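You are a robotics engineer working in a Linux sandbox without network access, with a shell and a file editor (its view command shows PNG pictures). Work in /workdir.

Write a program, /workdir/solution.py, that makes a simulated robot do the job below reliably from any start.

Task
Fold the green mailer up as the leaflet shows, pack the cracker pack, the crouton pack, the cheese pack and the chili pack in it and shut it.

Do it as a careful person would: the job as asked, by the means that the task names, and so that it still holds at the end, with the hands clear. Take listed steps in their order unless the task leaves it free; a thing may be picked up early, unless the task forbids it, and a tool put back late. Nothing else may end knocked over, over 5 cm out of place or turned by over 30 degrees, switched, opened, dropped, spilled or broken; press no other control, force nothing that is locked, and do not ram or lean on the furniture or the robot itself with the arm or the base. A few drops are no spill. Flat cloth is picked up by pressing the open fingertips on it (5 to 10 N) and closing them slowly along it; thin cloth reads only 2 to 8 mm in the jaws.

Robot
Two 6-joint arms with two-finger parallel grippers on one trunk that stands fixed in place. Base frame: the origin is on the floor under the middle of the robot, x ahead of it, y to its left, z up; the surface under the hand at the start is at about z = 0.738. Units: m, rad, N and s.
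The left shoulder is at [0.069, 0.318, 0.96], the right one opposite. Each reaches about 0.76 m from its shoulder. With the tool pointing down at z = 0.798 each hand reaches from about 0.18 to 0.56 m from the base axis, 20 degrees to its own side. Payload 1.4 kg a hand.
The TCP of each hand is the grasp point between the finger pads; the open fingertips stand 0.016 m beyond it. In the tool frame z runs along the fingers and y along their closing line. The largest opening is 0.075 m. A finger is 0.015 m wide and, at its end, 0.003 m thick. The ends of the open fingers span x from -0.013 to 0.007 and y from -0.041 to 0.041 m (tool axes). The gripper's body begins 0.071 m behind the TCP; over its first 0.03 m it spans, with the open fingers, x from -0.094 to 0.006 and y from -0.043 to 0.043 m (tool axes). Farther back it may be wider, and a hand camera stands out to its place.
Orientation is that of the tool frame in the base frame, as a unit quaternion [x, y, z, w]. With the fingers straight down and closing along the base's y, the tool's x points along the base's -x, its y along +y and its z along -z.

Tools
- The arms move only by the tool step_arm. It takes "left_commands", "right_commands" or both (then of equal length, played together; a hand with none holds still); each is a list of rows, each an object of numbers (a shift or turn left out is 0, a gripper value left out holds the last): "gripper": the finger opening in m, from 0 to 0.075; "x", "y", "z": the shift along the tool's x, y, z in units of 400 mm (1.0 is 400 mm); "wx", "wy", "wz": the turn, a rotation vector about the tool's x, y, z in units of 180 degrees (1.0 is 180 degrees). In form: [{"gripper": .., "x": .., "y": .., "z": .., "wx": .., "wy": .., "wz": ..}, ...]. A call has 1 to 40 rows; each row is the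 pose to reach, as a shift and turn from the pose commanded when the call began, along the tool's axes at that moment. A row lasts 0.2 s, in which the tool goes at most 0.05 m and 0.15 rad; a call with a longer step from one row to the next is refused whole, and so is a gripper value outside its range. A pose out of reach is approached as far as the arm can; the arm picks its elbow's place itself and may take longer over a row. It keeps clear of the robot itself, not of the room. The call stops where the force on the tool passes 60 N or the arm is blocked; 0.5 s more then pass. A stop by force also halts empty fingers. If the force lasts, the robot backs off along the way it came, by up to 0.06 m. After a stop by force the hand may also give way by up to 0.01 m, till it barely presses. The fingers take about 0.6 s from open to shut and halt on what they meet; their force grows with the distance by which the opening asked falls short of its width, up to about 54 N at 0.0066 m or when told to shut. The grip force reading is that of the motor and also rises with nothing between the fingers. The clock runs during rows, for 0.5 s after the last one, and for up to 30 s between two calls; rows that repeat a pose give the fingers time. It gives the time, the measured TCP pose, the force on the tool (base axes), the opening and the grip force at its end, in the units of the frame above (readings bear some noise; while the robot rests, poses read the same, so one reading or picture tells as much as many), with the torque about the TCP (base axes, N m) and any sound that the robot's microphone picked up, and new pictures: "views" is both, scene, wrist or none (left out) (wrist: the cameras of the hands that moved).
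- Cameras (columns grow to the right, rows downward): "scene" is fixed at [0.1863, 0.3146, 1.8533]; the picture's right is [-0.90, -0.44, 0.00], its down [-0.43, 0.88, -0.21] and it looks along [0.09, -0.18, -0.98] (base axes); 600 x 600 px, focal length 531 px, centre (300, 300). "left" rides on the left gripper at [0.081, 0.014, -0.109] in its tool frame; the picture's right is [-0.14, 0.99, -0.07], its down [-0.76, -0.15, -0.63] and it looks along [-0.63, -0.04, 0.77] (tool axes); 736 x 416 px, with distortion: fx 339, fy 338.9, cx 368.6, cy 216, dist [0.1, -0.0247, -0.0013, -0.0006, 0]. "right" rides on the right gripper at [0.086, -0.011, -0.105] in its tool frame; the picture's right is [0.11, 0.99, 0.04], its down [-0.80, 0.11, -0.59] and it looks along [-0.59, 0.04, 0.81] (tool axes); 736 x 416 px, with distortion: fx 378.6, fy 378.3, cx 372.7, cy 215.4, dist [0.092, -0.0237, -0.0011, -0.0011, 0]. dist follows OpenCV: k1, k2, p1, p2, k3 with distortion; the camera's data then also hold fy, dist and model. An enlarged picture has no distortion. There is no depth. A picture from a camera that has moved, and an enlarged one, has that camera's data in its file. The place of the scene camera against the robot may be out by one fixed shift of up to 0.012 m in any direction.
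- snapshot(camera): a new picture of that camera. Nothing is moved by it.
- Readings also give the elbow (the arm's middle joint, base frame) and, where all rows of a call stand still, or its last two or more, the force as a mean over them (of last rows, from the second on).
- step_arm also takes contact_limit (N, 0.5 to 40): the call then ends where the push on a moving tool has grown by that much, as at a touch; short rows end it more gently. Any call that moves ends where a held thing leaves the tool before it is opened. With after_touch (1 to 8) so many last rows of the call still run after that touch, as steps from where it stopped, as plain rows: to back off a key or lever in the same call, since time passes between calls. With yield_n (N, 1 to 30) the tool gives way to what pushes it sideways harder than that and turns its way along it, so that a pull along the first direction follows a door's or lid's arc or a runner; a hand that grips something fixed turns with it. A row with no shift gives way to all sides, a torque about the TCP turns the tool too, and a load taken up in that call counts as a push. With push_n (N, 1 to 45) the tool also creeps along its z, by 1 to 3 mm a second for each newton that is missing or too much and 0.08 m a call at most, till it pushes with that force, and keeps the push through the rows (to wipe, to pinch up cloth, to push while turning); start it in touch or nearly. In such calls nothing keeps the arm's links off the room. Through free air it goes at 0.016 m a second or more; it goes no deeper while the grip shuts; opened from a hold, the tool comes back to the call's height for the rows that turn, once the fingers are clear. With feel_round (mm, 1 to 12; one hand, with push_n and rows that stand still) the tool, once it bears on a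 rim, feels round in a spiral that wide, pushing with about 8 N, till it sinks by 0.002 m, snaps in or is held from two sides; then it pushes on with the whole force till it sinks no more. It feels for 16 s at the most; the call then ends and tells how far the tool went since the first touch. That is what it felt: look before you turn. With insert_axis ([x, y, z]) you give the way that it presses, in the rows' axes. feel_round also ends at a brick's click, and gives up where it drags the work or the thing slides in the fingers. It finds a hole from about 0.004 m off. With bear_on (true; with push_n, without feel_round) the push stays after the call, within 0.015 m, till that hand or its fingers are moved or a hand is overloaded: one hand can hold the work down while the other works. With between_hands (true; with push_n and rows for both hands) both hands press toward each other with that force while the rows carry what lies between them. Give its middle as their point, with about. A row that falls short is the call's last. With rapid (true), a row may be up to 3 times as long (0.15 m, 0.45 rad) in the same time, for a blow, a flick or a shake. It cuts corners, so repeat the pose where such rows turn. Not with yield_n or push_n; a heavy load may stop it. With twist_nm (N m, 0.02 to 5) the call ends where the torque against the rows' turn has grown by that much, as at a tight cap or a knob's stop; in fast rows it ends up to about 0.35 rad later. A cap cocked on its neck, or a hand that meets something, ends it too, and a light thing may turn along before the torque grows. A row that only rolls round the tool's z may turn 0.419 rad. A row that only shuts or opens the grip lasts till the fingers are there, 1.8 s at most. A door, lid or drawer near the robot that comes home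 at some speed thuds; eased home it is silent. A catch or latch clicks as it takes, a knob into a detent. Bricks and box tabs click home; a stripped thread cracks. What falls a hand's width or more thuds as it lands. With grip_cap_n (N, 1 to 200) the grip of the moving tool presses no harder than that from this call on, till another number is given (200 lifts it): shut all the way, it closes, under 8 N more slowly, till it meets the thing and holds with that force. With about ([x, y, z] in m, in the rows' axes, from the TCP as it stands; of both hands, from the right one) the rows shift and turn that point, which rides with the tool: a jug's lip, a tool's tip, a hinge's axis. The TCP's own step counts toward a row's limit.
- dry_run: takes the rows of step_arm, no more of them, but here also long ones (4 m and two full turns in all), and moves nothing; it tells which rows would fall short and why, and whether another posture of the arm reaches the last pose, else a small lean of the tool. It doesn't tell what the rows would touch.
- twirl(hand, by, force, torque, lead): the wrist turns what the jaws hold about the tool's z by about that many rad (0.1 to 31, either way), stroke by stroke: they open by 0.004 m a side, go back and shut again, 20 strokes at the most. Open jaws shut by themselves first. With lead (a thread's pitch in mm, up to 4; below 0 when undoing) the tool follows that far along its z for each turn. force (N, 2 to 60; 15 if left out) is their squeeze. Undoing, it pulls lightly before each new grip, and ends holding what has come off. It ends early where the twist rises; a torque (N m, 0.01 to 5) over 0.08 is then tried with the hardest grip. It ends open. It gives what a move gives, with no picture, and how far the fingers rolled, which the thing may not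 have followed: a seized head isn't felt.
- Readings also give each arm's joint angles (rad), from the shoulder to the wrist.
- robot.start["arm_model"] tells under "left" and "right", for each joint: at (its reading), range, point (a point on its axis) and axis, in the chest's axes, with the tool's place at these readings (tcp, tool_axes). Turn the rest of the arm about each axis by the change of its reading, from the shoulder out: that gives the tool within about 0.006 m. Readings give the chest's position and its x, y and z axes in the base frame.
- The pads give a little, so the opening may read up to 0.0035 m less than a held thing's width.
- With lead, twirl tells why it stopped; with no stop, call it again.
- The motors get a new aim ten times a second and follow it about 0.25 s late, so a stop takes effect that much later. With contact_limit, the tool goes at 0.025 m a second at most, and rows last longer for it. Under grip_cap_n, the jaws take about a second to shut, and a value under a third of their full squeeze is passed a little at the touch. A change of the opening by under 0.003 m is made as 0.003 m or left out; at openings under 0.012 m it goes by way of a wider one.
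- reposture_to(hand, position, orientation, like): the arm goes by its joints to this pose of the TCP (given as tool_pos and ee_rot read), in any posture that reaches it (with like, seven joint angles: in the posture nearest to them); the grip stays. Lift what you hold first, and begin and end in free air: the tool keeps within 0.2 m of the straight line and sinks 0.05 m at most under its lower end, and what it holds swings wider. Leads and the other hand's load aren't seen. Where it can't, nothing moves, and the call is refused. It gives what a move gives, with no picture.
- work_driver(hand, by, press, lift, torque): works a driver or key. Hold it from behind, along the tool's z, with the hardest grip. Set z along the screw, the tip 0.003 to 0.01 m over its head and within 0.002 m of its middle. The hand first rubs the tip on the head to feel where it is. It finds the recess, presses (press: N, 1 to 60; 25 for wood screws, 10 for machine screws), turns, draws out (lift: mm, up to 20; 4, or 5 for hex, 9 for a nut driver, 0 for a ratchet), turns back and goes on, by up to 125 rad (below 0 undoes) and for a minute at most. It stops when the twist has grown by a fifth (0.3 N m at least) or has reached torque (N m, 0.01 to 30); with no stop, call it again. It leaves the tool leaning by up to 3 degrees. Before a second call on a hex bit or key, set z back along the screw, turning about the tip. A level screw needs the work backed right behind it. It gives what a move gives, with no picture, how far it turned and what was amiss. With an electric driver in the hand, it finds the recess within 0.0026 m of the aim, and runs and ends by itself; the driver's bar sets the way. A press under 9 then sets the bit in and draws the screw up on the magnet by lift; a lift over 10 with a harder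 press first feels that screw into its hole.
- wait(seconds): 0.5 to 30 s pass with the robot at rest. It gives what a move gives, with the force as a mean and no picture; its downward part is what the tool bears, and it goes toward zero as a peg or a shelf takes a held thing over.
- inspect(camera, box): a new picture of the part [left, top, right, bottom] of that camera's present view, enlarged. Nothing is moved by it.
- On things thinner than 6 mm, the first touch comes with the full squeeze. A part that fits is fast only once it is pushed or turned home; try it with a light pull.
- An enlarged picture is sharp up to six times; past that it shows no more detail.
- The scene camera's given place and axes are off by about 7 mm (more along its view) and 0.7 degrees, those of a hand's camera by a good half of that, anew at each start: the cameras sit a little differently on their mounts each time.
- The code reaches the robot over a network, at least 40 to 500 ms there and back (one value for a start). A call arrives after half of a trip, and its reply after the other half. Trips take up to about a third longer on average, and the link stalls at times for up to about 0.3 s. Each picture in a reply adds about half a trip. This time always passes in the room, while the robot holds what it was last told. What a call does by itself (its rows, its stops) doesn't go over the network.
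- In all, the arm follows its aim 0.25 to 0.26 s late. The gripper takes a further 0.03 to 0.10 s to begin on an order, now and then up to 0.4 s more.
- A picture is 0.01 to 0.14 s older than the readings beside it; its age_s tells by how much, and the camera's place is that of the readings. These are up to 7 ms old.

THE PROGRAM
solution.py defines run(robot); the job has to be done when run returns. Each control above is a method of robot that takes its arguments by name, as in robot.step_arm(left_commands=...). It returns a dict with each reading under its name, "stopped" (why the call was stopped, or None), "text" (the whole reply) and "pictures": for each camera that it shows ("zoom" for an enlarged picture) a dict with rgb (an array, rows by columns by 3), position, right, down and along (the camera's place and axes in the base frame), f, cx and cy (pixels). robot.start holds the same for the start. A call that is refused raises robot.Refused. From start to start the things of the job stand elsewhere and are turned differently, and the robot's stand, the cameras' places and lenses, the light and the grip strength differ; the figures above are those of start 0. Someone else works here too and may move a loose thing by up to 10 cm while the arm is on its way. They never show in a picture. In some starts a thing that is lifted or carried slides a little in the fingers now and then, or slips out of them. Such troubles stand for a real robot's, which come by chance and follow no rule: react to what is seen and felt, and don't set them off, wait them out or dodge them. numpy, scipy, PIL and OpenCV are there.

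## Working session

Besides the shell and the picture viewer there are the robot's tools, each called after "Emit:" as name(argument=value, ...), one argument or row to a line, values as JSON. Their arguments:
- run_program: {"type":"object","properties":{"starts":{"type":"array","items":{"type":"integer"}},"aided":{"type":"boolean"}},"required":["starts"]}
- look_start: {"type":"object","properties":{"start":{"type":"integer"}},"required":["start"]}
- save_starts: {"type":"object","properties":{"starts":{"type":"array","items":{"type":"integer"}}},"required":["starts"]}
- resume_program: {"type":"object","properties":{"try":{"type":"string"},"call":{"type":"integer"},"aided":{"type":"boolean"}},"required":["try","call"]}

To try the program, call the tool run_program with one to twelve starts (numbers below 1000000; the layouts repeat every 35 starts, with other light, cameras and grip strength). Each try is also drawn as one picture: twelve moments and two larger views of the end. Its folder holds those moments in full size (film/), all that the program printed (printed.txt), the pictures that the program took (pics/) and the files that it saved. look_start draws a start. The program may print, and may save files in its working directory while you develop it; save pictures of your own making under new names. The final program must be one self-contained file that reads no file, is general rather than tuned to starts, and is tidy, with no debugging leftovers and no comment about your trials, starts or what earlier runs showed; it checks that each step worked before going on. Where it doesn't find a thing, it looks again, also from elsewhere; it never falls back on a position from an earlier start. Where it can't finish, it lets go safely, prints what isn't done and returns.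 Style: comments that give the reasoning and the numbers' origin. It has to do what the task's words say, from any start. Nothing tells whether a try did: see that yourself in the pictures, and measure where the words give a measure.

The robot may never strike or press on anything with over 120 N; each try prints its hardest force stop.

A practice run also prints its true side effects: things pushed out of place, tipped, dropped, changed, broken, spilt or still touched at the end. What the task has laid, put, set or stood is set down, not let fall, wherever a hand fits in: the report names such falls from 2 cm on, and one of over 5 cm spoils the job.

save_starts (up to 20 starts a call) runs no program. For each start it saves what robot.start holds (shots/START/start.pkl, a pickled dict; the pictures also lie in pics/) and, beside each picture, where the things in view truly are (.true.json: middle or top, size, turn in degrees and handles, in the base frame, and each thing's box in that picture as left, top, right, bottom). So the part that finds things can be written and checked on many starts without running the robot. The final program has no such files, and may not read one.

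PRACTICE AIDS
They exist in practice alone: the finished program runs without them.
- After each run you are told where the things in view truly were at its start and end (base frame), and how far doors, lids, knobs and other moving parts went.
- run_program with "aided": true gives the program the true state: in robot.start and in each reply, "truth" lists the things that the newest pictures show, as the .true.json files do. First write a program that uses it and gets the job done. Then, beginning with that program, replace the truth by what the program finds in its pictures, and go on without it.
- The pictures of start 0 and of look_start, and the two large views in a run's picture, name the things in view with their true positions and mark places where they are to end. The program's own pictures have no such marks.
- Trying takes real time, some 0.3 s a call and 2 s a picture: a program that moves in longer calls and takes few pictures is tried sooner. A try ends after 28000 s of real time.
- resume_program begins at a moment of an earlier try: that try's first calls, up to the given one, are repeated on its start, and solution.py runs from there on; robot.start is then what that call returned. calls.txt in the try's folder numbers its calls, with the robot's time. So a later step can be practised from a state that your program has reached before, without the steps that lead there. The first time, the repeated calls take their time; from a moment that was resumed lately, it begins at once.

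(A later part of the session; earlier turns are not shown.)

```bash
cd /workdir && cat src/b_vision.py
```

```text
# ---------------------------------------------------------------- seeing the mailer

class View:
    """A picture without distortion, with its camera and its pixels sorted by colour."""

    def __init__(self, picture, arm=None):
        self.lens = np.array([[picture["f"], 0, picture["cx"] - 0.5],
                              [0, picture.get("fy", picture["f"]), picture["cy"] - 0.5],
                              [0, 0, 1]])
        self.rgb = np.ascontiguousarray(picture["rgb"], np.uint8)
        if picture.get("dist") is not None:
            self.rgb = cv2.undistort(self.rgb, self.lens, np.array(picture["dist"], float))
        self.arm = arm
        self.given = (arm and arm.read, 1000 * np.array(picture["position"]),
                      np.array([picture["right"], picture["down"], picture["along"]]).T)
        self.place_camera()
        # Of their summed channels, the board has about 0.12 more green than red, and the table
        # and the board's cut edges at least 0.14 more red than blue. What is neither (the
        # robot, above all) may hide anything and so tells nothing.
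        red, green, blue = cv2.split(cv2.GaussianBlur(self.rgb.astype(np.float32), (0, 0), 0.7))
        total = red + green + blue + 20
        warmth = (red - blue) / total
        greenness = (green - red) / total * ((warmth < 0.17) & (green > blue))
        board = np.median(np.append(greenness[greenness > 0.065], 0.12))
        self.mask = np.float32(np.clip((greenness / board - 0.25) / 0.3, 0, 1))
        known = ((self.mask > 0.5) | (warmth > 0.07)).astype(np.uint8)
        known = cv2.erode(cv2.dilate(known, np.ones((5, 5))), np.ones((7, 7)))
        self.free = np.float32(total > 25)
        for part in hand_shape(arm.width, 4) if arm else ():
            tip, axes = arm.place()
            cv2.fillPoly(self.free, [cv2.convexHull(np.int32(self.pixels(tip + part @ axes.T)))], 0)
        self.known = known * self.free

    def place_camera(self):
        self.position, self.axes = self.arm.camera(*self.given) if self.arm else self.given[1:]

    def pixels(self, points):
        local = (points - self.position) @ self.axes
        depth = np.maximum(local[..., 2:], 10)
        return local[..., :2] / depth * np.diag(self.lens)[:2] + self.lens[:2, 2]

    def spot(self, pixel, height):
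        """The point at this height that a pixel shows."""
        ray = self.axes @ np.linalg.solve(self.lens, (*pixel, 1))
        return self.position + ray * (height - self.position[2]) / min(ray[2], -1e-3)

    def tints(self):
        """Which pixels have the table's colour, and which a pack's.

        In log colour ratios, the wood, grey things and their blends lie within 0.05 of one
        line, and the packs' yellow, orange, red and blue 0.15 to 1 away from it."""
        logs = np.log(cv2.GaussianBlur(self.rgb.astype(np.float32), (0, 0), 1) + 10)
        ratios = logs[..., :2] - logs[..., 1:]
        wood = np.median(np.vstack([ratios[(self.known > 0) & (self.mask < 0.1)], [0.25, 0.25]]), 0)
        share = np.clip(ratios @ wood / (wood @ wood), 0, 1.15)
        vivid = np.linalg.norm(ratios - share[..., None] * wood, axis=-1) > 0.125
        return np.float32(share > 0.6), np.float32(vivid & (self.mask < 0.3)) * self.free

    def sample(self, image, points):
        """The image's values at a grid of points; 0 outside the picture."""
        return cv2.remap(image, self.pixels(points).astype(np.float32), None, cv2.INTER_LINEAR)


def blank_panels():
    """The die-cut as measured in pictures of the flat blank: for each panel its parent, the
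    way it extends from its crease, the crease's distance that way, and its outline. X runs
    along the mailer to its right and Y toward the lid, from the middle of its floor."""
    def both(*half):
        return list(half) + [(-x, y) for x, y in reversed(half)]

    panels = {
        "floor": (None, None, None, both((103.2, -64), (103.2, 64))),
        "front wall": ("floor", (0, -1), 64, both(
            (100, -64), (100, -126.4), (11, -126.4), (9.5, -121), (4, -116))),
        "back wall": ("floor", (0, 1), 64, both((100, 64), (100, 127.1))),
        "lid": ("back wall", (0, 1), 127.1, both((92.2, 127.1), (92.2, 251.7))),
        "tuck flap": ("lid", (0, 1), 251.7, both(
            (87.7, 251.7), (87.7, 290), (82, 302.5), (69, 309.6))),
    }
    ear = [(100, 66.3), (155, 66.3), (159.5, 71.7), (159.5, 109), (134, 123), (100, 125.3)]
    for side, word in SIDE_NAME.items():
        for name, parent, crease, outline in (
                ("front ear", "front wall", 100, [(x, -y) for x, y in ear]),
                ("back ear", "back wall", 100, ear),
                ("outer wall", "floor", 103.2,
                 [(103.2, -65.3), (166.3, -65.3), (166.3, 65.3), (103.2, 65.3)]),
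                ("wall top", word + " outer wall", 166.3,
                 [(166.3, -63), (173.1, -61), (173.1, 61), (166.3, 63)]),
                ("inner wall", word + " wall top", 173.1,
                 [(173.1, -61), (233.8, -58), (233.8, 58), (173.1, 61)]),
                ("lid wing", "lid", 92.2,
                 [(92.2, 130), (102, 131.8), (109.3, 135.5), (120, 144), (130, 156), (146, 182),
                  (146, 226.5), (92.2, 246)])):
            panels[word + " " + name] = (parent, (side, 0), crease,
                                         [(side * x, y) for x, y in outline])
    return panels


BOARD = 3.0
PANELS = blank_panels()
OUTLINES = [np.array([(x, y, 0) for x, y in panel[3]], float) for panel in PANELS.values()]
CORNERS = np.concatenate(OUTLINES)
PANEL_MAP = np.full((701, 701), -1, np.int32)    # the panel at each mm of the flat blank
for _index, _outline in enumerate(OUTLINES):
    cv2.fillPoly(PANEL_MAP, [np.int32(16 * (_outline[:, :2] + 350))], _index, shift=4)


def panel_at(points):
    cells = np.clip(points[..., :2] + 350.5, 0, 700).astype(int)
    return PANEL_MAP[cells[..., 1], cells[..., 0]]


def cut_edges():
    """The cut edges in short pieces, and the slots: their panels, corners and outward directions."""
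    names, pieces = list(PANELS), []
    for index, outline in enumerate(OUTLINES):
        sense = np.sign(cv2.contourArea(np.float32(outline[:, :2]), oriented=True))
        for a, b in zip(outline, np.roll(outline, -1, 0)):
            length = np.linalg.norm(b - a)
            out = sense * np.cross(b - a, UP) / length
            marks = np.linspace(a, b, int(length / 10) + 2)
            for c, d in zip(marks, marks[1:]):
                other = panel_at((c + d) / 2 + 2 * out)
                if other < 0 or not (PANELS[names[other]][0] == names[index]
                                     or PANELS[names[index]][0] == names[other]):
                    half = UP * BOARD / 2
                    pieces.append((index, [c - half, d - half, d + half, c + half], out))
    slot = np.array([(94.9, 21, 1.5), (98.5, 21, 1.5), (98.5, 46.3, 1.5), (94.9, 46.3, 1.5)])
    pieces += [(0, slot * (x, y, 1), UP) for x in (-1, 1) for y in (-1, 1)]
    return [np.array(column) for column in zip(*pieces)]


EDGE_PANEL, EDGE_CORNERS, EDGE_OUT = cut_edges()
STANCE = ("x", "y", "yaw")
POSE = ("x", "y", "z", "roll", "pitch", "yaw")


class Thing(dict):
    """The values that describe a thing (z is the table's height), found by drawing it as a
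    view would show it and comparing that with the view's mask."""

    def __missing__(self, name):
        return 0.0

    def but(self, changes):
        return type(self)({**self, **changes})

    @property
    def axes(self):
        return rx(self["roll"]) @ ry(self["pitch"]) @ rz(self["yaw"])

    def at(self, *point):
        """A point of the thing's frame (Z from the table) in the base frame."""
        return np.array([self["x"], self["y"], self["z"]]) + self.axes @ point

    def local(self, point):
        return (point - self.at(0, 0, 0)) @ self.axes

    def aim(self, point, axes, force=(0, 0, 0), **more):
        """An aim given in the thing's frame."""
        return Aim(self.at(*point), self.axes @ axes, self.axes @ force, **more)

    def misfit(self, views, blur):
        """The difference between drawing and pictures, smoothed over blur pixels."""
        parts = []
        for view in views:
            gap = (self.draw(view) - view.mask) * view.known
            gap = cv2.resize(gap, None, fx=1 / blur, fy=1 / blur, interpolation=cv2.INTER_AREA)
            parts.append(blur * cv2.GaussianBlur(gap, (0, 0), 1).ravel())
        return np.concatenate(parts)

    def mismatch(self, views, blur=2):
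        """About the number of pixels that the drawing gets wrong."""
        return float(np.sum(self.misfit(views, blur) ** 2))

    def scanned(self, views, choices, blur=3):
        """This thing with that one of the choices of changes that the views bear out best."""
        return min(map(self.but, choices), key=lambda thing: thing.mismatch(views, blur))

    def fitted(self, views, names, blurs=(8, 4, 2)):
        """This thing with the named values fitted to the views, from coarse to fine."""
        # Each unit moves the outline by about a millimetre.
        units = np.array([0.3 if name in POSE[3:] else 1.0 for name in names])
        best = self

        def moved(by):
            return best.but({name: best[name] + d for name, d in zip(names, by * units)})

        for blur in blurs:
            gap = best.misfit(views, blur)
            for _ in range(8):
                slopes = np.array([moved(d).misfit(views, blur) - moved(-d).misfit(views, blur)
                                   for d in np.eye(len(names)) * blur / 4]) / (blur / 2)
                # The damping leaves alone what the views don't show.
                step = -np.linalg.solve(slopes @ slopes.T + np.eye(len(names)) / blur, slopes @ gap)
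                trials = [(thing.misfit(views, blur), thing)
                          for thing in (moved(step * gain) for gain in (0.5, 1, 2))]
                trial_gap, trial = min(trials, key=lambda pair: pair[0] @ pair[0])
                if trial_gap @ trial_gap >= gap @ gap:
                    break
                gap, best = trial_gap, trial
                if np.abs(step).max() < blur / 10:
                    break
        return best


class Mailer(Thing):
    """The mailer's pose and, under each panel's name, how far its crease is folded."""

    def frames(self):
        """For each panel, the turn and shift that take the flat blank's points to it."""
        frames = {"floor": (self.axes, self.at(0, 0, BOARD / 2))}
        for name, (parent, way, crease, _) in list(PANELS.items())[1:]:
            axes, shift = frames[parent]
            pivot = crease * np.array([*way, 0])
            folded = axes @ turn(np.radians(self[name]) * np.array([way[1], -way[0], 0]))
            frames[name] = (folded, shift + (axes - folded) @ pivot)
        return frames

    def draw(self, view):
        """1 where the view would show the green faces, else 0."""
        axes, shifts = map(np.array, zip(*self.frames().values()))
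        eyes = np.einsum("pi,pij->pj", view.position - shifts, axes)
        image = np.zeros(view.mask.shape, np.uint8)
        for outline, frame, shift, eye in zip(OUTLINES, axes, shifts, eyes):
            for face in (-BOARD / 2, BOARD / 2):
                corners = view.pixels((outline + face * UP) @ frame.T + shift)
                cv2.fillPoly(image, [np.int32(16 * corners)], 1, shift=4)
        # Cut edges are tan. One shows if it faces the camera and no panel lies between.
        quads = EDGE_CORNERS @ axes[EDGE_PANEL].transpose(0, 2, 1) + shifts[EDGE_PANEL, None]
        facing = np.sum((eyes[EDGE_PANEL] - EDGE_CORNERS.mean(1)) * EDGE_OUT, 1) > 0
        quads = quads[facing]
        middles = (quads.mean(1) - shifts[:, None]) @ axes
        rays = eyes[:, None] - middles
        share = -middles[..., 2] / (rays[..., 2] + 1e-9)
        panels = np.arange(len(axes))[:, None]
        covered = panel_at(middles + share[..., None] * rays) == panels
        hidden = (covered & (share > 0) & (share < 1) & (EDGE_PANEL[facing] != panels)).any(0)
        if not hidden.all():
            cv2.fillPoly(image, np.int32(16 * view.pixels(quads[~hidden])), 0, shift=4)
        return image


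CELL = 5.0                             # of the maps of the table seen from above


def table_grid(height):
    x, y = np.meshgrid(np.arange(-150, 1100, CELL), np.arange(-750, 950, CELL))
    return np.dstack([x, y, np.full_like(x, height)])


def find_blank(view, height):
    """Searches the whole table for the flat blank; None if the view shows too little of it."""
    grid = table_grid(height)
    votes = view.sample((2 * view.mask - 1) * view.known, grid)
    reach = int(350 / CELL)
    x, y = np.meshgrid(*[CELL * np.arange(-reach, reach + 1)] * 2)
    found = []
    for yaw in range(-270, 90, 4):
        shape = np.float32(panel_at(np.dstack([x, y, 0 * x]) @ rz(yaw)) >= 0)
        pattern = 2 * shape - cv2.dilate(shape, np.ones((7, 7)))
        _, score, _, (column, row) = cv2.minMaxLoc(cv2.matchTemplate(votes, pattern, cv2.TM_CCORR))
        found.append((score / np.abs(pattern).sum(), yaw, *grid[row + reach, column + reach]))
    score, yaw, x, y, z = max(found)
    return Mailer(x=x, y=y, z=z, yaw=yaw) if score > 0.35 else None


def sight_blank(view, guess):
    """The flat blank's place and axes in the camera's frame; None if it doesn't fit well."""
    for start in (guess, None):
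        start = start or find_blank(view, guess["z"])
        if start:
            seen = start.fitted([view], STANCE, (16,)).fitted([view], POSE)
            area = np.sum(seen.draw(view) * view.known)
            if area > 15000 and np.sum(seen.draw(view) * view.known * (1 - view.mask)) < 0.04 * area:
                return (seen.at(0, 0, 0) - view.position) @ view.axes, view.axes.T @ seen.axes
    return None


def calibrate(arms, batches):
    """Sets the arms' errors so that all sightings of a batch agree on one blank, lying level.

    A batch is a list of (view, place, axes) as sight_blank gives them. Returns the last blank."""
    def seen(view, place, axes):
        view.place_camera()
        return view.position + view.axes @ place, view.axes @ axes

    def gaps(values):
        for arm, error in zip(arms, np.split(values[:count], 2)):
            arm.error = error * ERROR_SIZE
        rows = [values[:count]]
        for batch, (x, y, yaw) in zip(batches, values[count + 1:].reshape(-1, 3)):
            for place, axes in (seen(*sighting) for sighting in batch):
                # One sighting is good to about 1 mm and 0.2 degrees; wild ones count less.
                gap = np.r_[place - (x, y, values[count]), turn_of(axes @ rz(-yaw)) / 0.0035]
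                rows.append(gap / (1 + gap @ gap / 25) ** 0.25)
        return np.concatenate(rows)

    count = 2 * len(ERROR_SIZE)
    firsts = [seen(*batch[0]) for batch in batches]
    start = np.concatenate([arm.error / ERROR_SIZE for arm in arms] + [firsts[0][0][2:]]
                           + [(*place[:2], heading(axes[:, 0])) for place, axes in firsts])
    values = start + least_squares(lambda d: gaps(start + d), 0 * start, method="lm",
                                   ftol=1e-3).x
    gaps(values)
    return Mailer(x=values[-3], y=values[-2], z=values[count], yaw=wrap(values[-1] + 90) - 90)


# ---------------------------------------------------------------- seeing the table and the packs

PACK_HEIGHT = 17.0                     # all four, within 2 mm


class Pack(Thing):
    """A pack lying flat, its length along its X."""

    def draw(self, view):
        corners = np.array([self.at(x * self["length"], y * self["width"], z) for x in (-0.5, 0.5)
                            for y in (-0.5, 0.5) for z in (0, PACK_HEIGHT)])
        hull = cv2.convexHull(np.int32(16 * view.pixels(corners)))
        return cv2.fillPoly(np.zeros(view.mask.shape, np.uint8), [hull], 1, shift=4)


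def outlines_of(mask):
    return cv2.findContours(np.uint8(mask), cv2.RETR_EXTERNAL, cv2.CHAIN_APPROX_NONE)[0]


def pack_around(points, height):
    """The smallest pack that covers these points of the table."""
    (x, y), (a, b), yaw = cv2.minAreaRect(np.float32(points)[:, :2].copy())
    return Pack(x=x, y=y, z=height, yaw=yaw + 90 * (b > a), length=max(a, b), width=min(a, b))


def packs_in(view, height):
    """The packs that a near view shows whole."""
    vivid = cv2.morphologyEx(view.tints()[1], cv2.MORPH_OPEN, np.ones((3, 3)))
    packs = []
    for outline in outlines_of(cv2.morphologyEx(vivid, cv2.MORPH_CLOSE, np.ones((5, 5)))):
        hull = cv2.convexHull(outline)
        pack = pack_around([view.spot(pixel, height + PACK_HEIGHT) for pixel in hull[:, 0]], height)
        if 25 < pack["width"] and pack["length"] < 130:
            blob = copy(view)
            blob.mask, blob.known = cv2.fillPoly(0 * vivid, [hull], 1), view.free
            pack = pack.fitted([blob], STANCE + ("length", "width"), (4, 2))
            if pack["width"] > pack["length"]:
                pack.update(length=pack["width"], width=pack["length"], yaw=pack["yaw"] + 90)
            if (45 < pack["length"] < 90 and 30 < pack["width"] < 58
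                    and pack.mismatch([blob]) < 0.06 * blob.mask.sum()):
                packs.append(pack)
    return packs


class Table:
    """A map of the table: where it is bare, and where things of a pack's colour and size lie."""

    def __init__(self, views, blank):
        self.grid = table_grid(blank["z"])
        total, top, vivid = np.zeros((3, *self.grid.shape[:2]))
        for view in views:
            # Steep, near views count most; the scene camera, which is uncalibrated, least.
            away = view.position - self.grid
            weight = (away[..., 2] / np.sum(away ** 2, -1) * 400) ** 2 * (1 if view.arm else 0.01)
            wood, bright = view.tints()
            total += weight * view.sample(view.free, self.grid)
            top += weight * view.sample(np.maximum(wood, bright) * view.free, self.grid)
            vivid += weight * view.sample(bright, self.grid + UP * PACK_HEIGHT / 2)
        covered = np.uint8(panel_at(blank.local(self.grid)) >= 0) | (vivid > 0.4 * total)
        self.top = cv2.morphologyEx(np.uint8(top > 0.6 * total) | covered, cv2.MORPH_CLOSE,
                                    np.ones((5, 5)))
        self.packs = []
        for outline in outlines_of(cv2.morphologyEx(np.uint8(vivid > 0.4 * total), cv2.MORPH_CLOSE,
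                                                    np.ones((3, 3)))):
            pack = pack_around(self.grid[outline[:, 0, 1], outline[:, 0, 0]], blank["z"])
            near = np.linalg.norm(self.grid - pack.at(0, 0, 0), axis=-1)
            if (20 < pack["width"] and 35 < pack["length"] < 125 and self.top[near < 70].mean() > 0.6
                    and np.linalg.norm(blank.local(pack.at(0, 0, 0))) < 620):
                self.packs.append(pack)
                self.top[near < pack["width"] / 2] = 1
        self.find_strip(total > 0, blank)

    def find_strip(self, seen, blank):
        """The widest free strip before the robot: from the table's edge to the leaflet."""
        middle = blank.at(0, 60, 0)
        others = self.grid[seen & (cv2.morphologyEx(1 - self.top, cv2.MORPH_OPEN,
                                                    np.ones((7, 7))) > 0)]
        strips = []
        for yaw in range(-45, 46):
            ahead, aside = ((others - middle) @ rz(yaw)).T[:2]
            ahead = np.append(ahead[np.abs(aside) < 280], (-400, 500))
            near, far = ahead[ahead < 0].max(), ahead[ahead > 0].min()
            strips.append((far - near, yaw, near, far))
        _, self.yaw, near, far = max(strips)
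        self.ahead = rz(self.yaw)[:, 0]
        self.edge, self.leaflet = middle @ self.ahead + (near, far)

    def room(self, points):
        """How far points lie within the table's top."""
        depth = CELL * cv2.distanceTransform(self.top, cv2.DIST_L2, 5)
        cells = np.int32((np.array(points) - self.grid[0, 0]) / CELL + 0.5)
        return depth[cells[..., 1], cells[..., 0]]
```

```bash
cd /workdir && cat src/c_setup.py
```

```text
# ---------------------------------------------------------------- getting ready

CAMERA = np.array([83.0, 0.0, -123.0])           # of a hand: tool axes, from the tip
SIGHT = 30.0       # the angle from the fingers' line at which it sees best between them
NOMINAL_TABLE = 738.0
PACK_GRIP = 4.0    # thin cartons of a few grams: ample to hold them, too little to crush them


def distance(one, other):
    return np.hypot(one["x"] - other["x"], one["y"] - other["y"])


def plan_pushes(blank, goal, table):
    """A few pushes on its edges that bring the flat blank to the goal: (point, way, poses).

    A fingertip slides on the board as easily as the board on the table, so it can't be dragged.
    Pushed slowly, its middle (60 mm toward the lid) goes along the force, and it turns by the
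    force's lever over the square of its radius of gyration (150 mm). Places are complex here."""
    def pose_of(thing):
        return complex(*thing.at(0, 60, 0)[:2]), np.exp(1j * np.radians(thing["yaw"]))

    def miss(place, spin):
        return np.hypot(abs(place - end), 170 * np.angle(spin / end_spin))

    edges = [(233.8, 180), (233.8 + 50j, 180), (205 + 59.5j, -90), (205 - 59.5j, 90),
             (159.5 + 95j, 180), (159.5 - 95j, 180), (30 - 126.4j, 90), (85 - 126.4j, 90),
             (146 + 205j, 180), (87.7 + 278j, 180), (45 + 309.6j, -90)]
    edges += [(-np.conj(point), 180 - normal) for point, normal in edges]
    points, ways = np.array([(point - 60j, np.exp(1j * np.radians(normal + slant)))
                             for point, normal in edges for slant in (-14, 0, 14)]).T[..., None]
    curl = (np.conj(points) * ways).imag / 150 ** 2 + 1e-9
    spins = np.exp(1j * curl * np.r_[0:40:8, 40:161:15] / abs(ways + 1j * curl * points))
    shifts = ways * (spins - 1) / (1j * curl)
    hull = cv2.convexHull(np.float32(CORNERS[:, :2]))[:, 0] @ (1, 1j) - 60j
    ahead = np.exp(-1j * np.radians(table.yaw))
    (end, end_spin), start = pose_of(goal), pose_of(blank)
    # It may come within 15 mm of the leaflet, or stay as near as it is.
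    limit = max(table.leaflet - 15, ((start[0] + start[1] * hull) * ahead).real.max() + 1)
    beam, best = [(*start, [])], (miss(*start), [])
    for depth in range(1, 7):
        place, spin = np.array([state[:2] for state in beam]).T[..., None, None]
        place, spin = place + spin * shifts, spin * spins
        finger = place + spin * (points - 12 * ways)
        depth_of = (finger * ahead).real
        allowed = ((finger.real > 205) & (depth_of < table.leaflet - 60)
                   & ((place * ahead).real > table.edge + 70)
                   & (((place[..., None] + spin[..., None] * hull) * ahead).real.max(-1) < limit))
        # All through a push, one arm reaches the finger's place, either on the table or off it.
        allowed = np.any([np.logical_and.accumulate(
            allowed & ground & (abs(abs(finger - shoulder) - 392) < 182), -1)
            for shoulder in (60 + 300j, 60 - 300j)
            for ground in (depth_of > table.edge + 15, depth_of < table.edge - 35)], 0)
        misses = np.where(allowed, miss(place, spin), np.inf)
        misses[..., 0] = np.inf
        order = np.argsort(misses, None)[:np.isfinite(misses).sum()]
        if not len(order):
            break
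        kinds = (np.round(place / 20) + 1000 * np.round(np.angle(spin) / 0.1)).flat[order]
        kept = order[np.sort(np.unique(kinds, return_index=True)[1])[:150]]
        beam = [(place[b, k, n], spin[b, k, n], beam[b][2] + [(k, place[b, k, :n + 1], spin[b, k, :n + 1])])
                for b, k, n in zip(*np.unravel_index(kept, misses.shape))]
        # One more push has to gain 7 mm, and a miss of 8 mm is as good as none.
        best = min(best, (max(miss(*beam[0][:2]), 8) + 7 * depth, beam[0][2]), key=lambda plan: plan[0])
    return [(np.array([points[k, 0].real, points[k, 0].imag + 60, 0]),
             np.array([ways[k, 0].real, ways[k, 0].imag, 0]),
             [blank.but(dict(x=p.real, y=p.imag, yaw=np.angle(s, deg=True)))
              for p, s in zip(places - 60j * turns, turns)]) for k, places, turns in best[1]]


class Bench:
    """The robot at its table: looking, calibrating, and moving the blank and the packs about."""

    def __init__(self, robot):
        self.rig = Rig(robot)
        self.arms = self.rig.arms
        self.mailer = Mailer(x=400, z=NOMINAL_TABLE, yaw=-90)    # only where to look at first
        self.table, self.batches, self.packs = None, [], []

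    def outlook(self, side, target=None):
        """The hand's place out of the way, from which its camera looks at the target."""
        target = self.mailer.at(0, 0, 30) if target is None else target
        camera = np.array([190.0, -265.0 * side, self.mailer["z"] + 310])
        ray = target - camera
        lean = np.clip(np.degrees(np.arctan2(np.hypot(*ray[:2]), -ray[2])) - SIGHT, 8, 60)
        axes = rz(np.clip(heading(ray), -80, 80)) @ ry(-lean) @ downward(180)
        return Aim(camera - axes @ CAMERA, axes, grip=75, swing=True, pace=40)

    def withdraw(self, target=None, sides=(LEFT, RIGHT)):
        self.rig.move({side: [self.outlook(side, target)] * 2 for side in sides})
        for side in sides:
            self.rig.anchor(side)

    def lookout(self, side, bearing):
        """A high place from which the hand's camera sweeps the table at a bearing outward."""
        axes = rz(-side * bearing) @ downward(180)
        return Aim(self.arms[side].shoulder - 215 * axes[:, 0] + 20 * UP, axes, grip=75, swing=True, pace=40)

    def locate_blank(self):
        """Finds the flat blank anew, with whichever camera shows it."""
        for side, bearing in ((0, 0), (LEFT, -35), (RIGHT, -35), (LEFT, 15), (RIGHT, 15)):
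            if side:
                self.rig.move({side: [self.lookout(side, bearing)], -side: [self.lookout(-side, 15)]})
            view = self.rig.view(side) if side else self.rig.overview()
            blank = find_blank(view, self.mailer["z"])
            if blank:
                self.mailer = blank.fitted([view], STANCE)
                return
        raise Trouble("the flat mailer is nowhere to be seen")

    def sighting_places(self, side, count):
        """Places from which the hand's camera sees the blank, in postures far apart."""
        arm, dice, aims = self.arms[side], np.random.default_rng(len(self.batches)), []
        bearing = heading(self.mailer.at(0, 0, 0) - arm.shoulder)
        for lean, tilt, roll, x, y, reach in dice.uniform((-10, -45, -95, -50, 0, 250),
                                                          (40, 45, 95, 50, 90, 420), (600, 6)):
            axes = rz(bearing) @ ry(-lean) @ rx(tilt) @ downward(180 + roll)
            ray = axes @ (-sin(SIGHT), 0, cos(SIGHT))
            camera = self.mailer.at(x, y, 0) - reach * ray
            aim = Aim(camera - axes @ CAMERA, axes, grip=75, swing=True, pace=40)
            wrist = aim.tip - axes @ WRIST_TO_TIP
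            # Well over the table, and clear of the leaflet, the robot's chest and the other arm.
            if (ray[2] < -0.62 and aim.tip[2] > self.mailer["z"] + 90 and arm.margin(aim) > 0.1
                    and all(200 < p[0] < 580 and side * p[1] < 190 for p in (aim.tip, camera, wrist))):
                aims.append(aim)
        postures = np.array([arm.command(aim) for aim in aims]) * (2, 2, 1.5, 1.5, 1.5, 0.7)
        chosen = [0]
        while len(chosen) < count:
            chosen.append(np.linalg.norm(postures[:, None] - postures[chosen], axis=-1).min(1).argmax())
        return [aims[i] for i in sorted(chosen, key=lambda i: postures[i, 5])]

    def calibrate(self, count):
        """Learns both arms' errors from pictures of the flat blank, which it also locates."""
        for _ in range(3):
            views = []
            for side in (LEFT, RIGHT):
                self.rig.go(-side, self.lookout(-side, 45))
                for aim in self.sighting_places(side, count):
                    self.rig.go(side, aim, aim)
                    views.append(self.rig.view(side))
            self.rig.go(RIGHT, self.lookout(RIGHT, 15))
            # The fits are made twice: the second starts so near that it can't go astray.
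            for _ in range(2):
                sightings = [(view, sight_blank(view, self.mailer)) for view in views]
                batch = [(view, *seen) for view, seen in sightings if seen]
                if batch:
                    self.mailer = calibrate(list(self.arms.values()), self.batches + [batch])
            batch = [(view, place, axes) for view, place, axes in batch
                     if np.linalg.norm(self.mailer.local(view.position + view.axes @ place)) < 4]
            # They disagree if someone has moved the blank meanwhile.
            if len(batch) >= 0.8 * len(views):
                self.batches.append(batch)
                return views
            self.locate_blank()
        raise Trouble("the hands' cameras don't agree on where the mailer lies")

    def survey(self):
        """Calibrates the arms and maps the table."""
        self.rig.move({side: [self.lookout(side, 15)] for side in self.arms})
        for side in self.arms:
            self.rig.anchor(side)
        self.locate_blank()
        self.table = Table(self.calibrate(8) + self.sweep(), self.mailer)
        self.packs = self.table.packs

    def sweep(self):
        """Views of the whole table."""
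        views = []
        for bearings in ((55, -45), (15, -10), (-25, 25)):
            self.rig.move({side: [self.lookout(side, bearing)] * 2
                           for side, bearing in zip((LEFT, RIGHT), bearings)})
            views += [self.rig.view(side) for side in self.arms]
        return views + [self.rig.overview()]

    def views(self, target=None, span=330):
        """Takes the hands out of the way; from there, their cameras' views of the target."""
        self.withdraw(target)
        return [self.rig.view(side) for side in self.arms]

    # ------------------------------------------------------------ laying the blank out

    def workplace(self):
        """Where the blank is best folded: between the arms, its lid away from them."""
        table, options = self.table, []
        for x in range(300, 500, 5):
            for y in range(-60, 61, 10):
                for yaw in range(-125, -54, 5):
                    blank = self.mailer.but(dict(x=x, y=y, yaw=yaw))
                    ahead = blank.at(0, 0, 0) @ table.ahead + CORNERS @ (table.ahead @ blank.axes)
                    # The floor lies on the table, and so does the fingertip before each edge
                    # that it lifts. The front edge may instead stand clear out over the table's.
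                    lacks = [25 - (table.leaflet - ahead.max())]
                    lacks += [15 - (blank.at(side * a, b, 0) @ table.ahead - table.edge)
                              for side in (LEFT, RIGHT) for a, b in ((100, -64), (255, -10))]
                    front = blank.at(0, -126, 0) @ table.ahead - table.edge
                    lacks.append(min(30 - front, front + 20))
                    options.append((20 * np.maximum(lacks, 0).sum() + abs(x - 370) + 1.5 * abs(y)
                                    + 4 * abs(yaw + 90), len(options), blank))
        return min(options)[2]

    def nudge_blank(self, point, way, poses):
        """Pushes the blank's edge at this point with a fingertip, so that it takes the poses."""
        def path(side, bearing, lean):
            aims = []
            for pose, back in [(poses[0], 16)] + [(pose, 3) for pose in poses]:
                tip = pose.at(*(point - back * way))
                tip -= 12 * UP * (tip @ self.table.ahead < self.table.edge - 15)   # an overhang droops
                out = heading(tip - self.arms[side].shoulder)
                axes = rz(out) @ ry(-lean) @ rz(-out) @ pose.axes @ downward(heading(way) + bearing)
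                aims.append(Aim(tip, axes, pose.axes @ way * 1.2 * bool(aims) - 2 * UP, pace=9))
            return min(self.arms[side].margin(*aims), 0.2) - lean / 300, side, aims

        # Any side of the fingers may lead but their sloping one, which would ride up.
        _, side, aims = max((path(side, bearing, lean) for side in self.arms for lean in (0, 10, 20)
                             for bearing in (90, -90, 45, -45, 0)), key=lambda option: option[0])
        self.rig.move({side: [aims[0].shifted(70 * UP, force=0 * UP, swing=True, pace=40)],
                       -side: [self.lookout(-side, 15)]})
        self.rig.go(side, aims[0].shifted(10 * UP, force=0 * UP, pace=20), aims[0], *aims)
        self.lift_off(side, 70 * UP)

    def lift_off(self, side, by):
        """Takes the force off where the hand stands, so that it flicks nothing, and leaves."""
        arm = self.arms[side]
        eased = Aim(arm.place()[0], arm.aim.axes, grip=arm.aim.grip, pace=10)
        self.rig.go(side, eased, eased.shifted(by * 0.2), eased.shifted(by, pace=30))

    def find_again(self):
        """Updates the flat blank's pose."""
        views = self.views(self.mailer.at(0, 40, 0))
        guesses = [self.mailer] + [find_blank(view, self.mailer["z"]) for view in views]
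        self.mailer = min((guess.fitted(views, STANCE) for guess in guesses if guess),
                          key=lambda blank: blank.mismatch(views))

    def lay_out(self):
        """Clears the workplace of packs and slides the blank there."""
        goal = self.workplace()
        for _ in range(25):
            pushes = plan_pushes(self.mailer, goal, self.table)
            if self.clear_way([pose for push in pushes for pose in push[2]] + [goal],
                              pushes[0][2] if pushes else [self.mailer]):
                self.find_again()
            elif pushes:
                self.nudge_blank(*pushes[0])
                self.find_again()
            else:
                break
        self.calibrate(6)

    # ------------------------------------------------------------ handling the packs

    def grasps(self, pack, side, leans=(20, 10, 30)):
        """The aims that take the pack across its width, with the fingertips 5 mm off the table."""
        aims = [pack.aim((0, 0, 5), rz(end) @ ry(lean) @ downward(0), grip=75)
                for lean in leans for end in (0, 180)]
        return [aim for aim in aims if self.arms[side].margin(aim, aim.shifted(90 * UP)) > 0.1
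                and (aim.tip + aim.axes @ CAMERA)[0] > 190]     # the chest reaches to x = 160

    def nearer_arm(self, pack):
        return LEFT if pack["y"] > 0 else RIGHT

    def reach_for(self, side, tip, **more):
        """An aim at this point with the fingers as steep as the arm's reach lets them be."""
        arm = self.arms[side]
        for lean in range(10, 66, 5):
            aim = Aim(tip, rz(heading(tip - arm.shoulder)) @ ry(-lean) @ downward(180 + side * 80), **more)
            if arm.margin(aim) > 0.05:
                break
        return aim

    def sight_pack(self, pack, side):
        """Updates the pack from the hand's present view; False if that doesn't show it."""
        others = [other for other in self.packs if other is not pack]
        found = [seen for seen in packs_in(self.rig.view(side), pack["z"]) if distance(seen, pack) < 160
                 and all(distance(seen, other) > 35 for other in others)]
        if found:
            pack.update(min(found, key=lambda seen: distance(seen, pack)))
        return bool(found)

    def draw_near(self, pack, side):
        """Slides a pack that can't be gripped where it lies toward the middle of the arm's reach."""
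        way = (self.arms[side].shoulder + (380, 0, 0) - pack.at(0, 0, 0)) * (1, 1, 0)
        way /= np.linalg.norm(way)
        # The leaning fingers are laid over its far edge, which they hook.
        rim = min(np.array([pack["length"], pack["width"]]) / 2 / np.abs(way @ pack.axes + 1e-6)[:2])
        hook = pack.at(0, 0, PACK_HEIGHT - 5) - (rim + 14) * way
        self.rig.go(side, self.reach_for(side, hook + 25 * UP, pace=20),
                    self.reach_for(side, hook, force=-1.5 * UP, pace=6),
                    self.reach_for(side, hook + 90 * way, force=way - 1.5 * UP, pace=8))
        self.lift_off(side, 70 * UP)

    def holds(self, pack, side):
        """Pads and carton give, so the jaws read up to 7 mm less than the pack's width."""
        return -12 < self.arms[side].width - pack["width"] < 5

    def pick(self, pack, side, suits=lambda aim: True):
        """Takes the pack up; returns the hand's aim in the pack's own frame."""
        arm = self.arms[side]
        for _ in range(10):
            grasps = [aim for aim in self.grasps(pack, side) if suits(aim)]
            over = grasps[0] if grasps else self.reach_for(side, pack.at(0, 0, PACK_HEIGHT), grip=75)
            over = over.shifted(over.axes @ (22, 0, -85))
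            self.rig.go(side, replace(over, swing=True), over)
            before = copy(pack)
            if not self.sight_pack(pack, side):
                self.withdraw(pack.at(0, 0, 0), [side])
                if not self.sight_pack(pack, side):
                    raise Trouble("a pack is no longer to be seen")
            if distance(pack, before) > 15 or abs(wrap(pack["yaw"] - before["yaw"], 180)) > 15:
                continue
            grasps = [aim for aim in self.grasps(pack, side) if suits(aim)]
            if not grasps:
                self.draw_near(pack, side)
                continue
            grasp = max(grasps, key=lambda aim: np.trace(aim.axes.T @ over.axes))
            self.rig.go(side, grasp.shifted(30 * UP, swing=True), replace(grasp, pace=10), grasp)
            shut = replace(grasp, grip=0, pace=15)
            self.rig.go(side, shut, grip_cap_n=PACK_GRIP)
            if self.holds(pack, side):
                self.rig.go(side, shut.shifted(30 * UP))
                if self.holds(pack, side):
                    return Aim(pack.local(grasp.tip), pack.axes.T @ grasp.axes)
            self.set_down(side, shut, 75)
        raise Trouble("a pack won't be picked up")

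    def set_down(self, side, aim, opening):
        """Lowers the held pack to this aim till it bears lightly, and lets go."""
        arm = self.arms[side]
        self.rig.go(side, aim.shifted(12 * UP, pace=20), replace(aim, force=-2 * UP, pace=5))
        self.rig.go(side, replace(arm.aim, grip=opening))
        self.rig.go(side, aim.shifted(25 * UP, grip=opening, pace=10))

    def clear_way(self, route, next_poses):
        """Sets the packs that lie near the blank's next poses aside, off all its route.

        Tells whether there were any."""
        def clearance(poses):
            swept = np.any([panel_at(pose.local(grid)) >= 0 for pose in poses], 0)
            return CELL * cv2.distanceTransform(np.uint8(~swept), cv2.DIST_L2, 5)

        grid = self.table.grid
        clear, soon, room = clearance(route), clearance(next_poses), self.table.room(grid)
        near = [pack for pack in self.packs if pack["moves"] < 3
                and soon.flat[np.linalg.norm(grid - pack.at(0, 0, 0), axis=-1).argmin()] < 75]
        for pack in sorted(near, key=lambda pack: pack["x"]):
            side = self.nearer_arm(pack)
            arm = self.arms[side]
            self.rig.go(-side, self.lookout(-side, 15))
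            hold = self.pick(pack, side)
            reach = np.linalg.norm((grid - arm.shoulder)[..., :2], axis=-1)
            lacks = [110 - clear, 2 * (60 - room), 2 * (reach - 520), 2 * (290 - reach), 2 * (280 - grid[..., 0])]
            lacks += [2 * (105 - np.linalg.norm(grid - other.at(0, 0, 0), axis=-1))
                      for other in self.packs if other is not pack]
            cost = 20 * np.maximum(lacks, 0).sum(0) + np.linalg.norm(
                grid[..., :2] - (420, -330 * side), axis=-1)
            spot = grid.reshape(-1, 3)[cost.argmin()]
            yaw = heading(arm.shoulder - spot) - heading(hold.axes[:, 0])
            pack.update(x=spot[0], y=spot[1], yaw=yaw, moves=pack["moves"] + 1)
            aim = pack.aim(hold.tip, hold.axes)
            self.rig.go(side, aim.shifted(40 * UP, swing=True, pace=25))
            self.set_down(side, aim, 75)
            self.rig.go(side, aim.shifted(90 * UP, grip=75))
        return bool(near)
```

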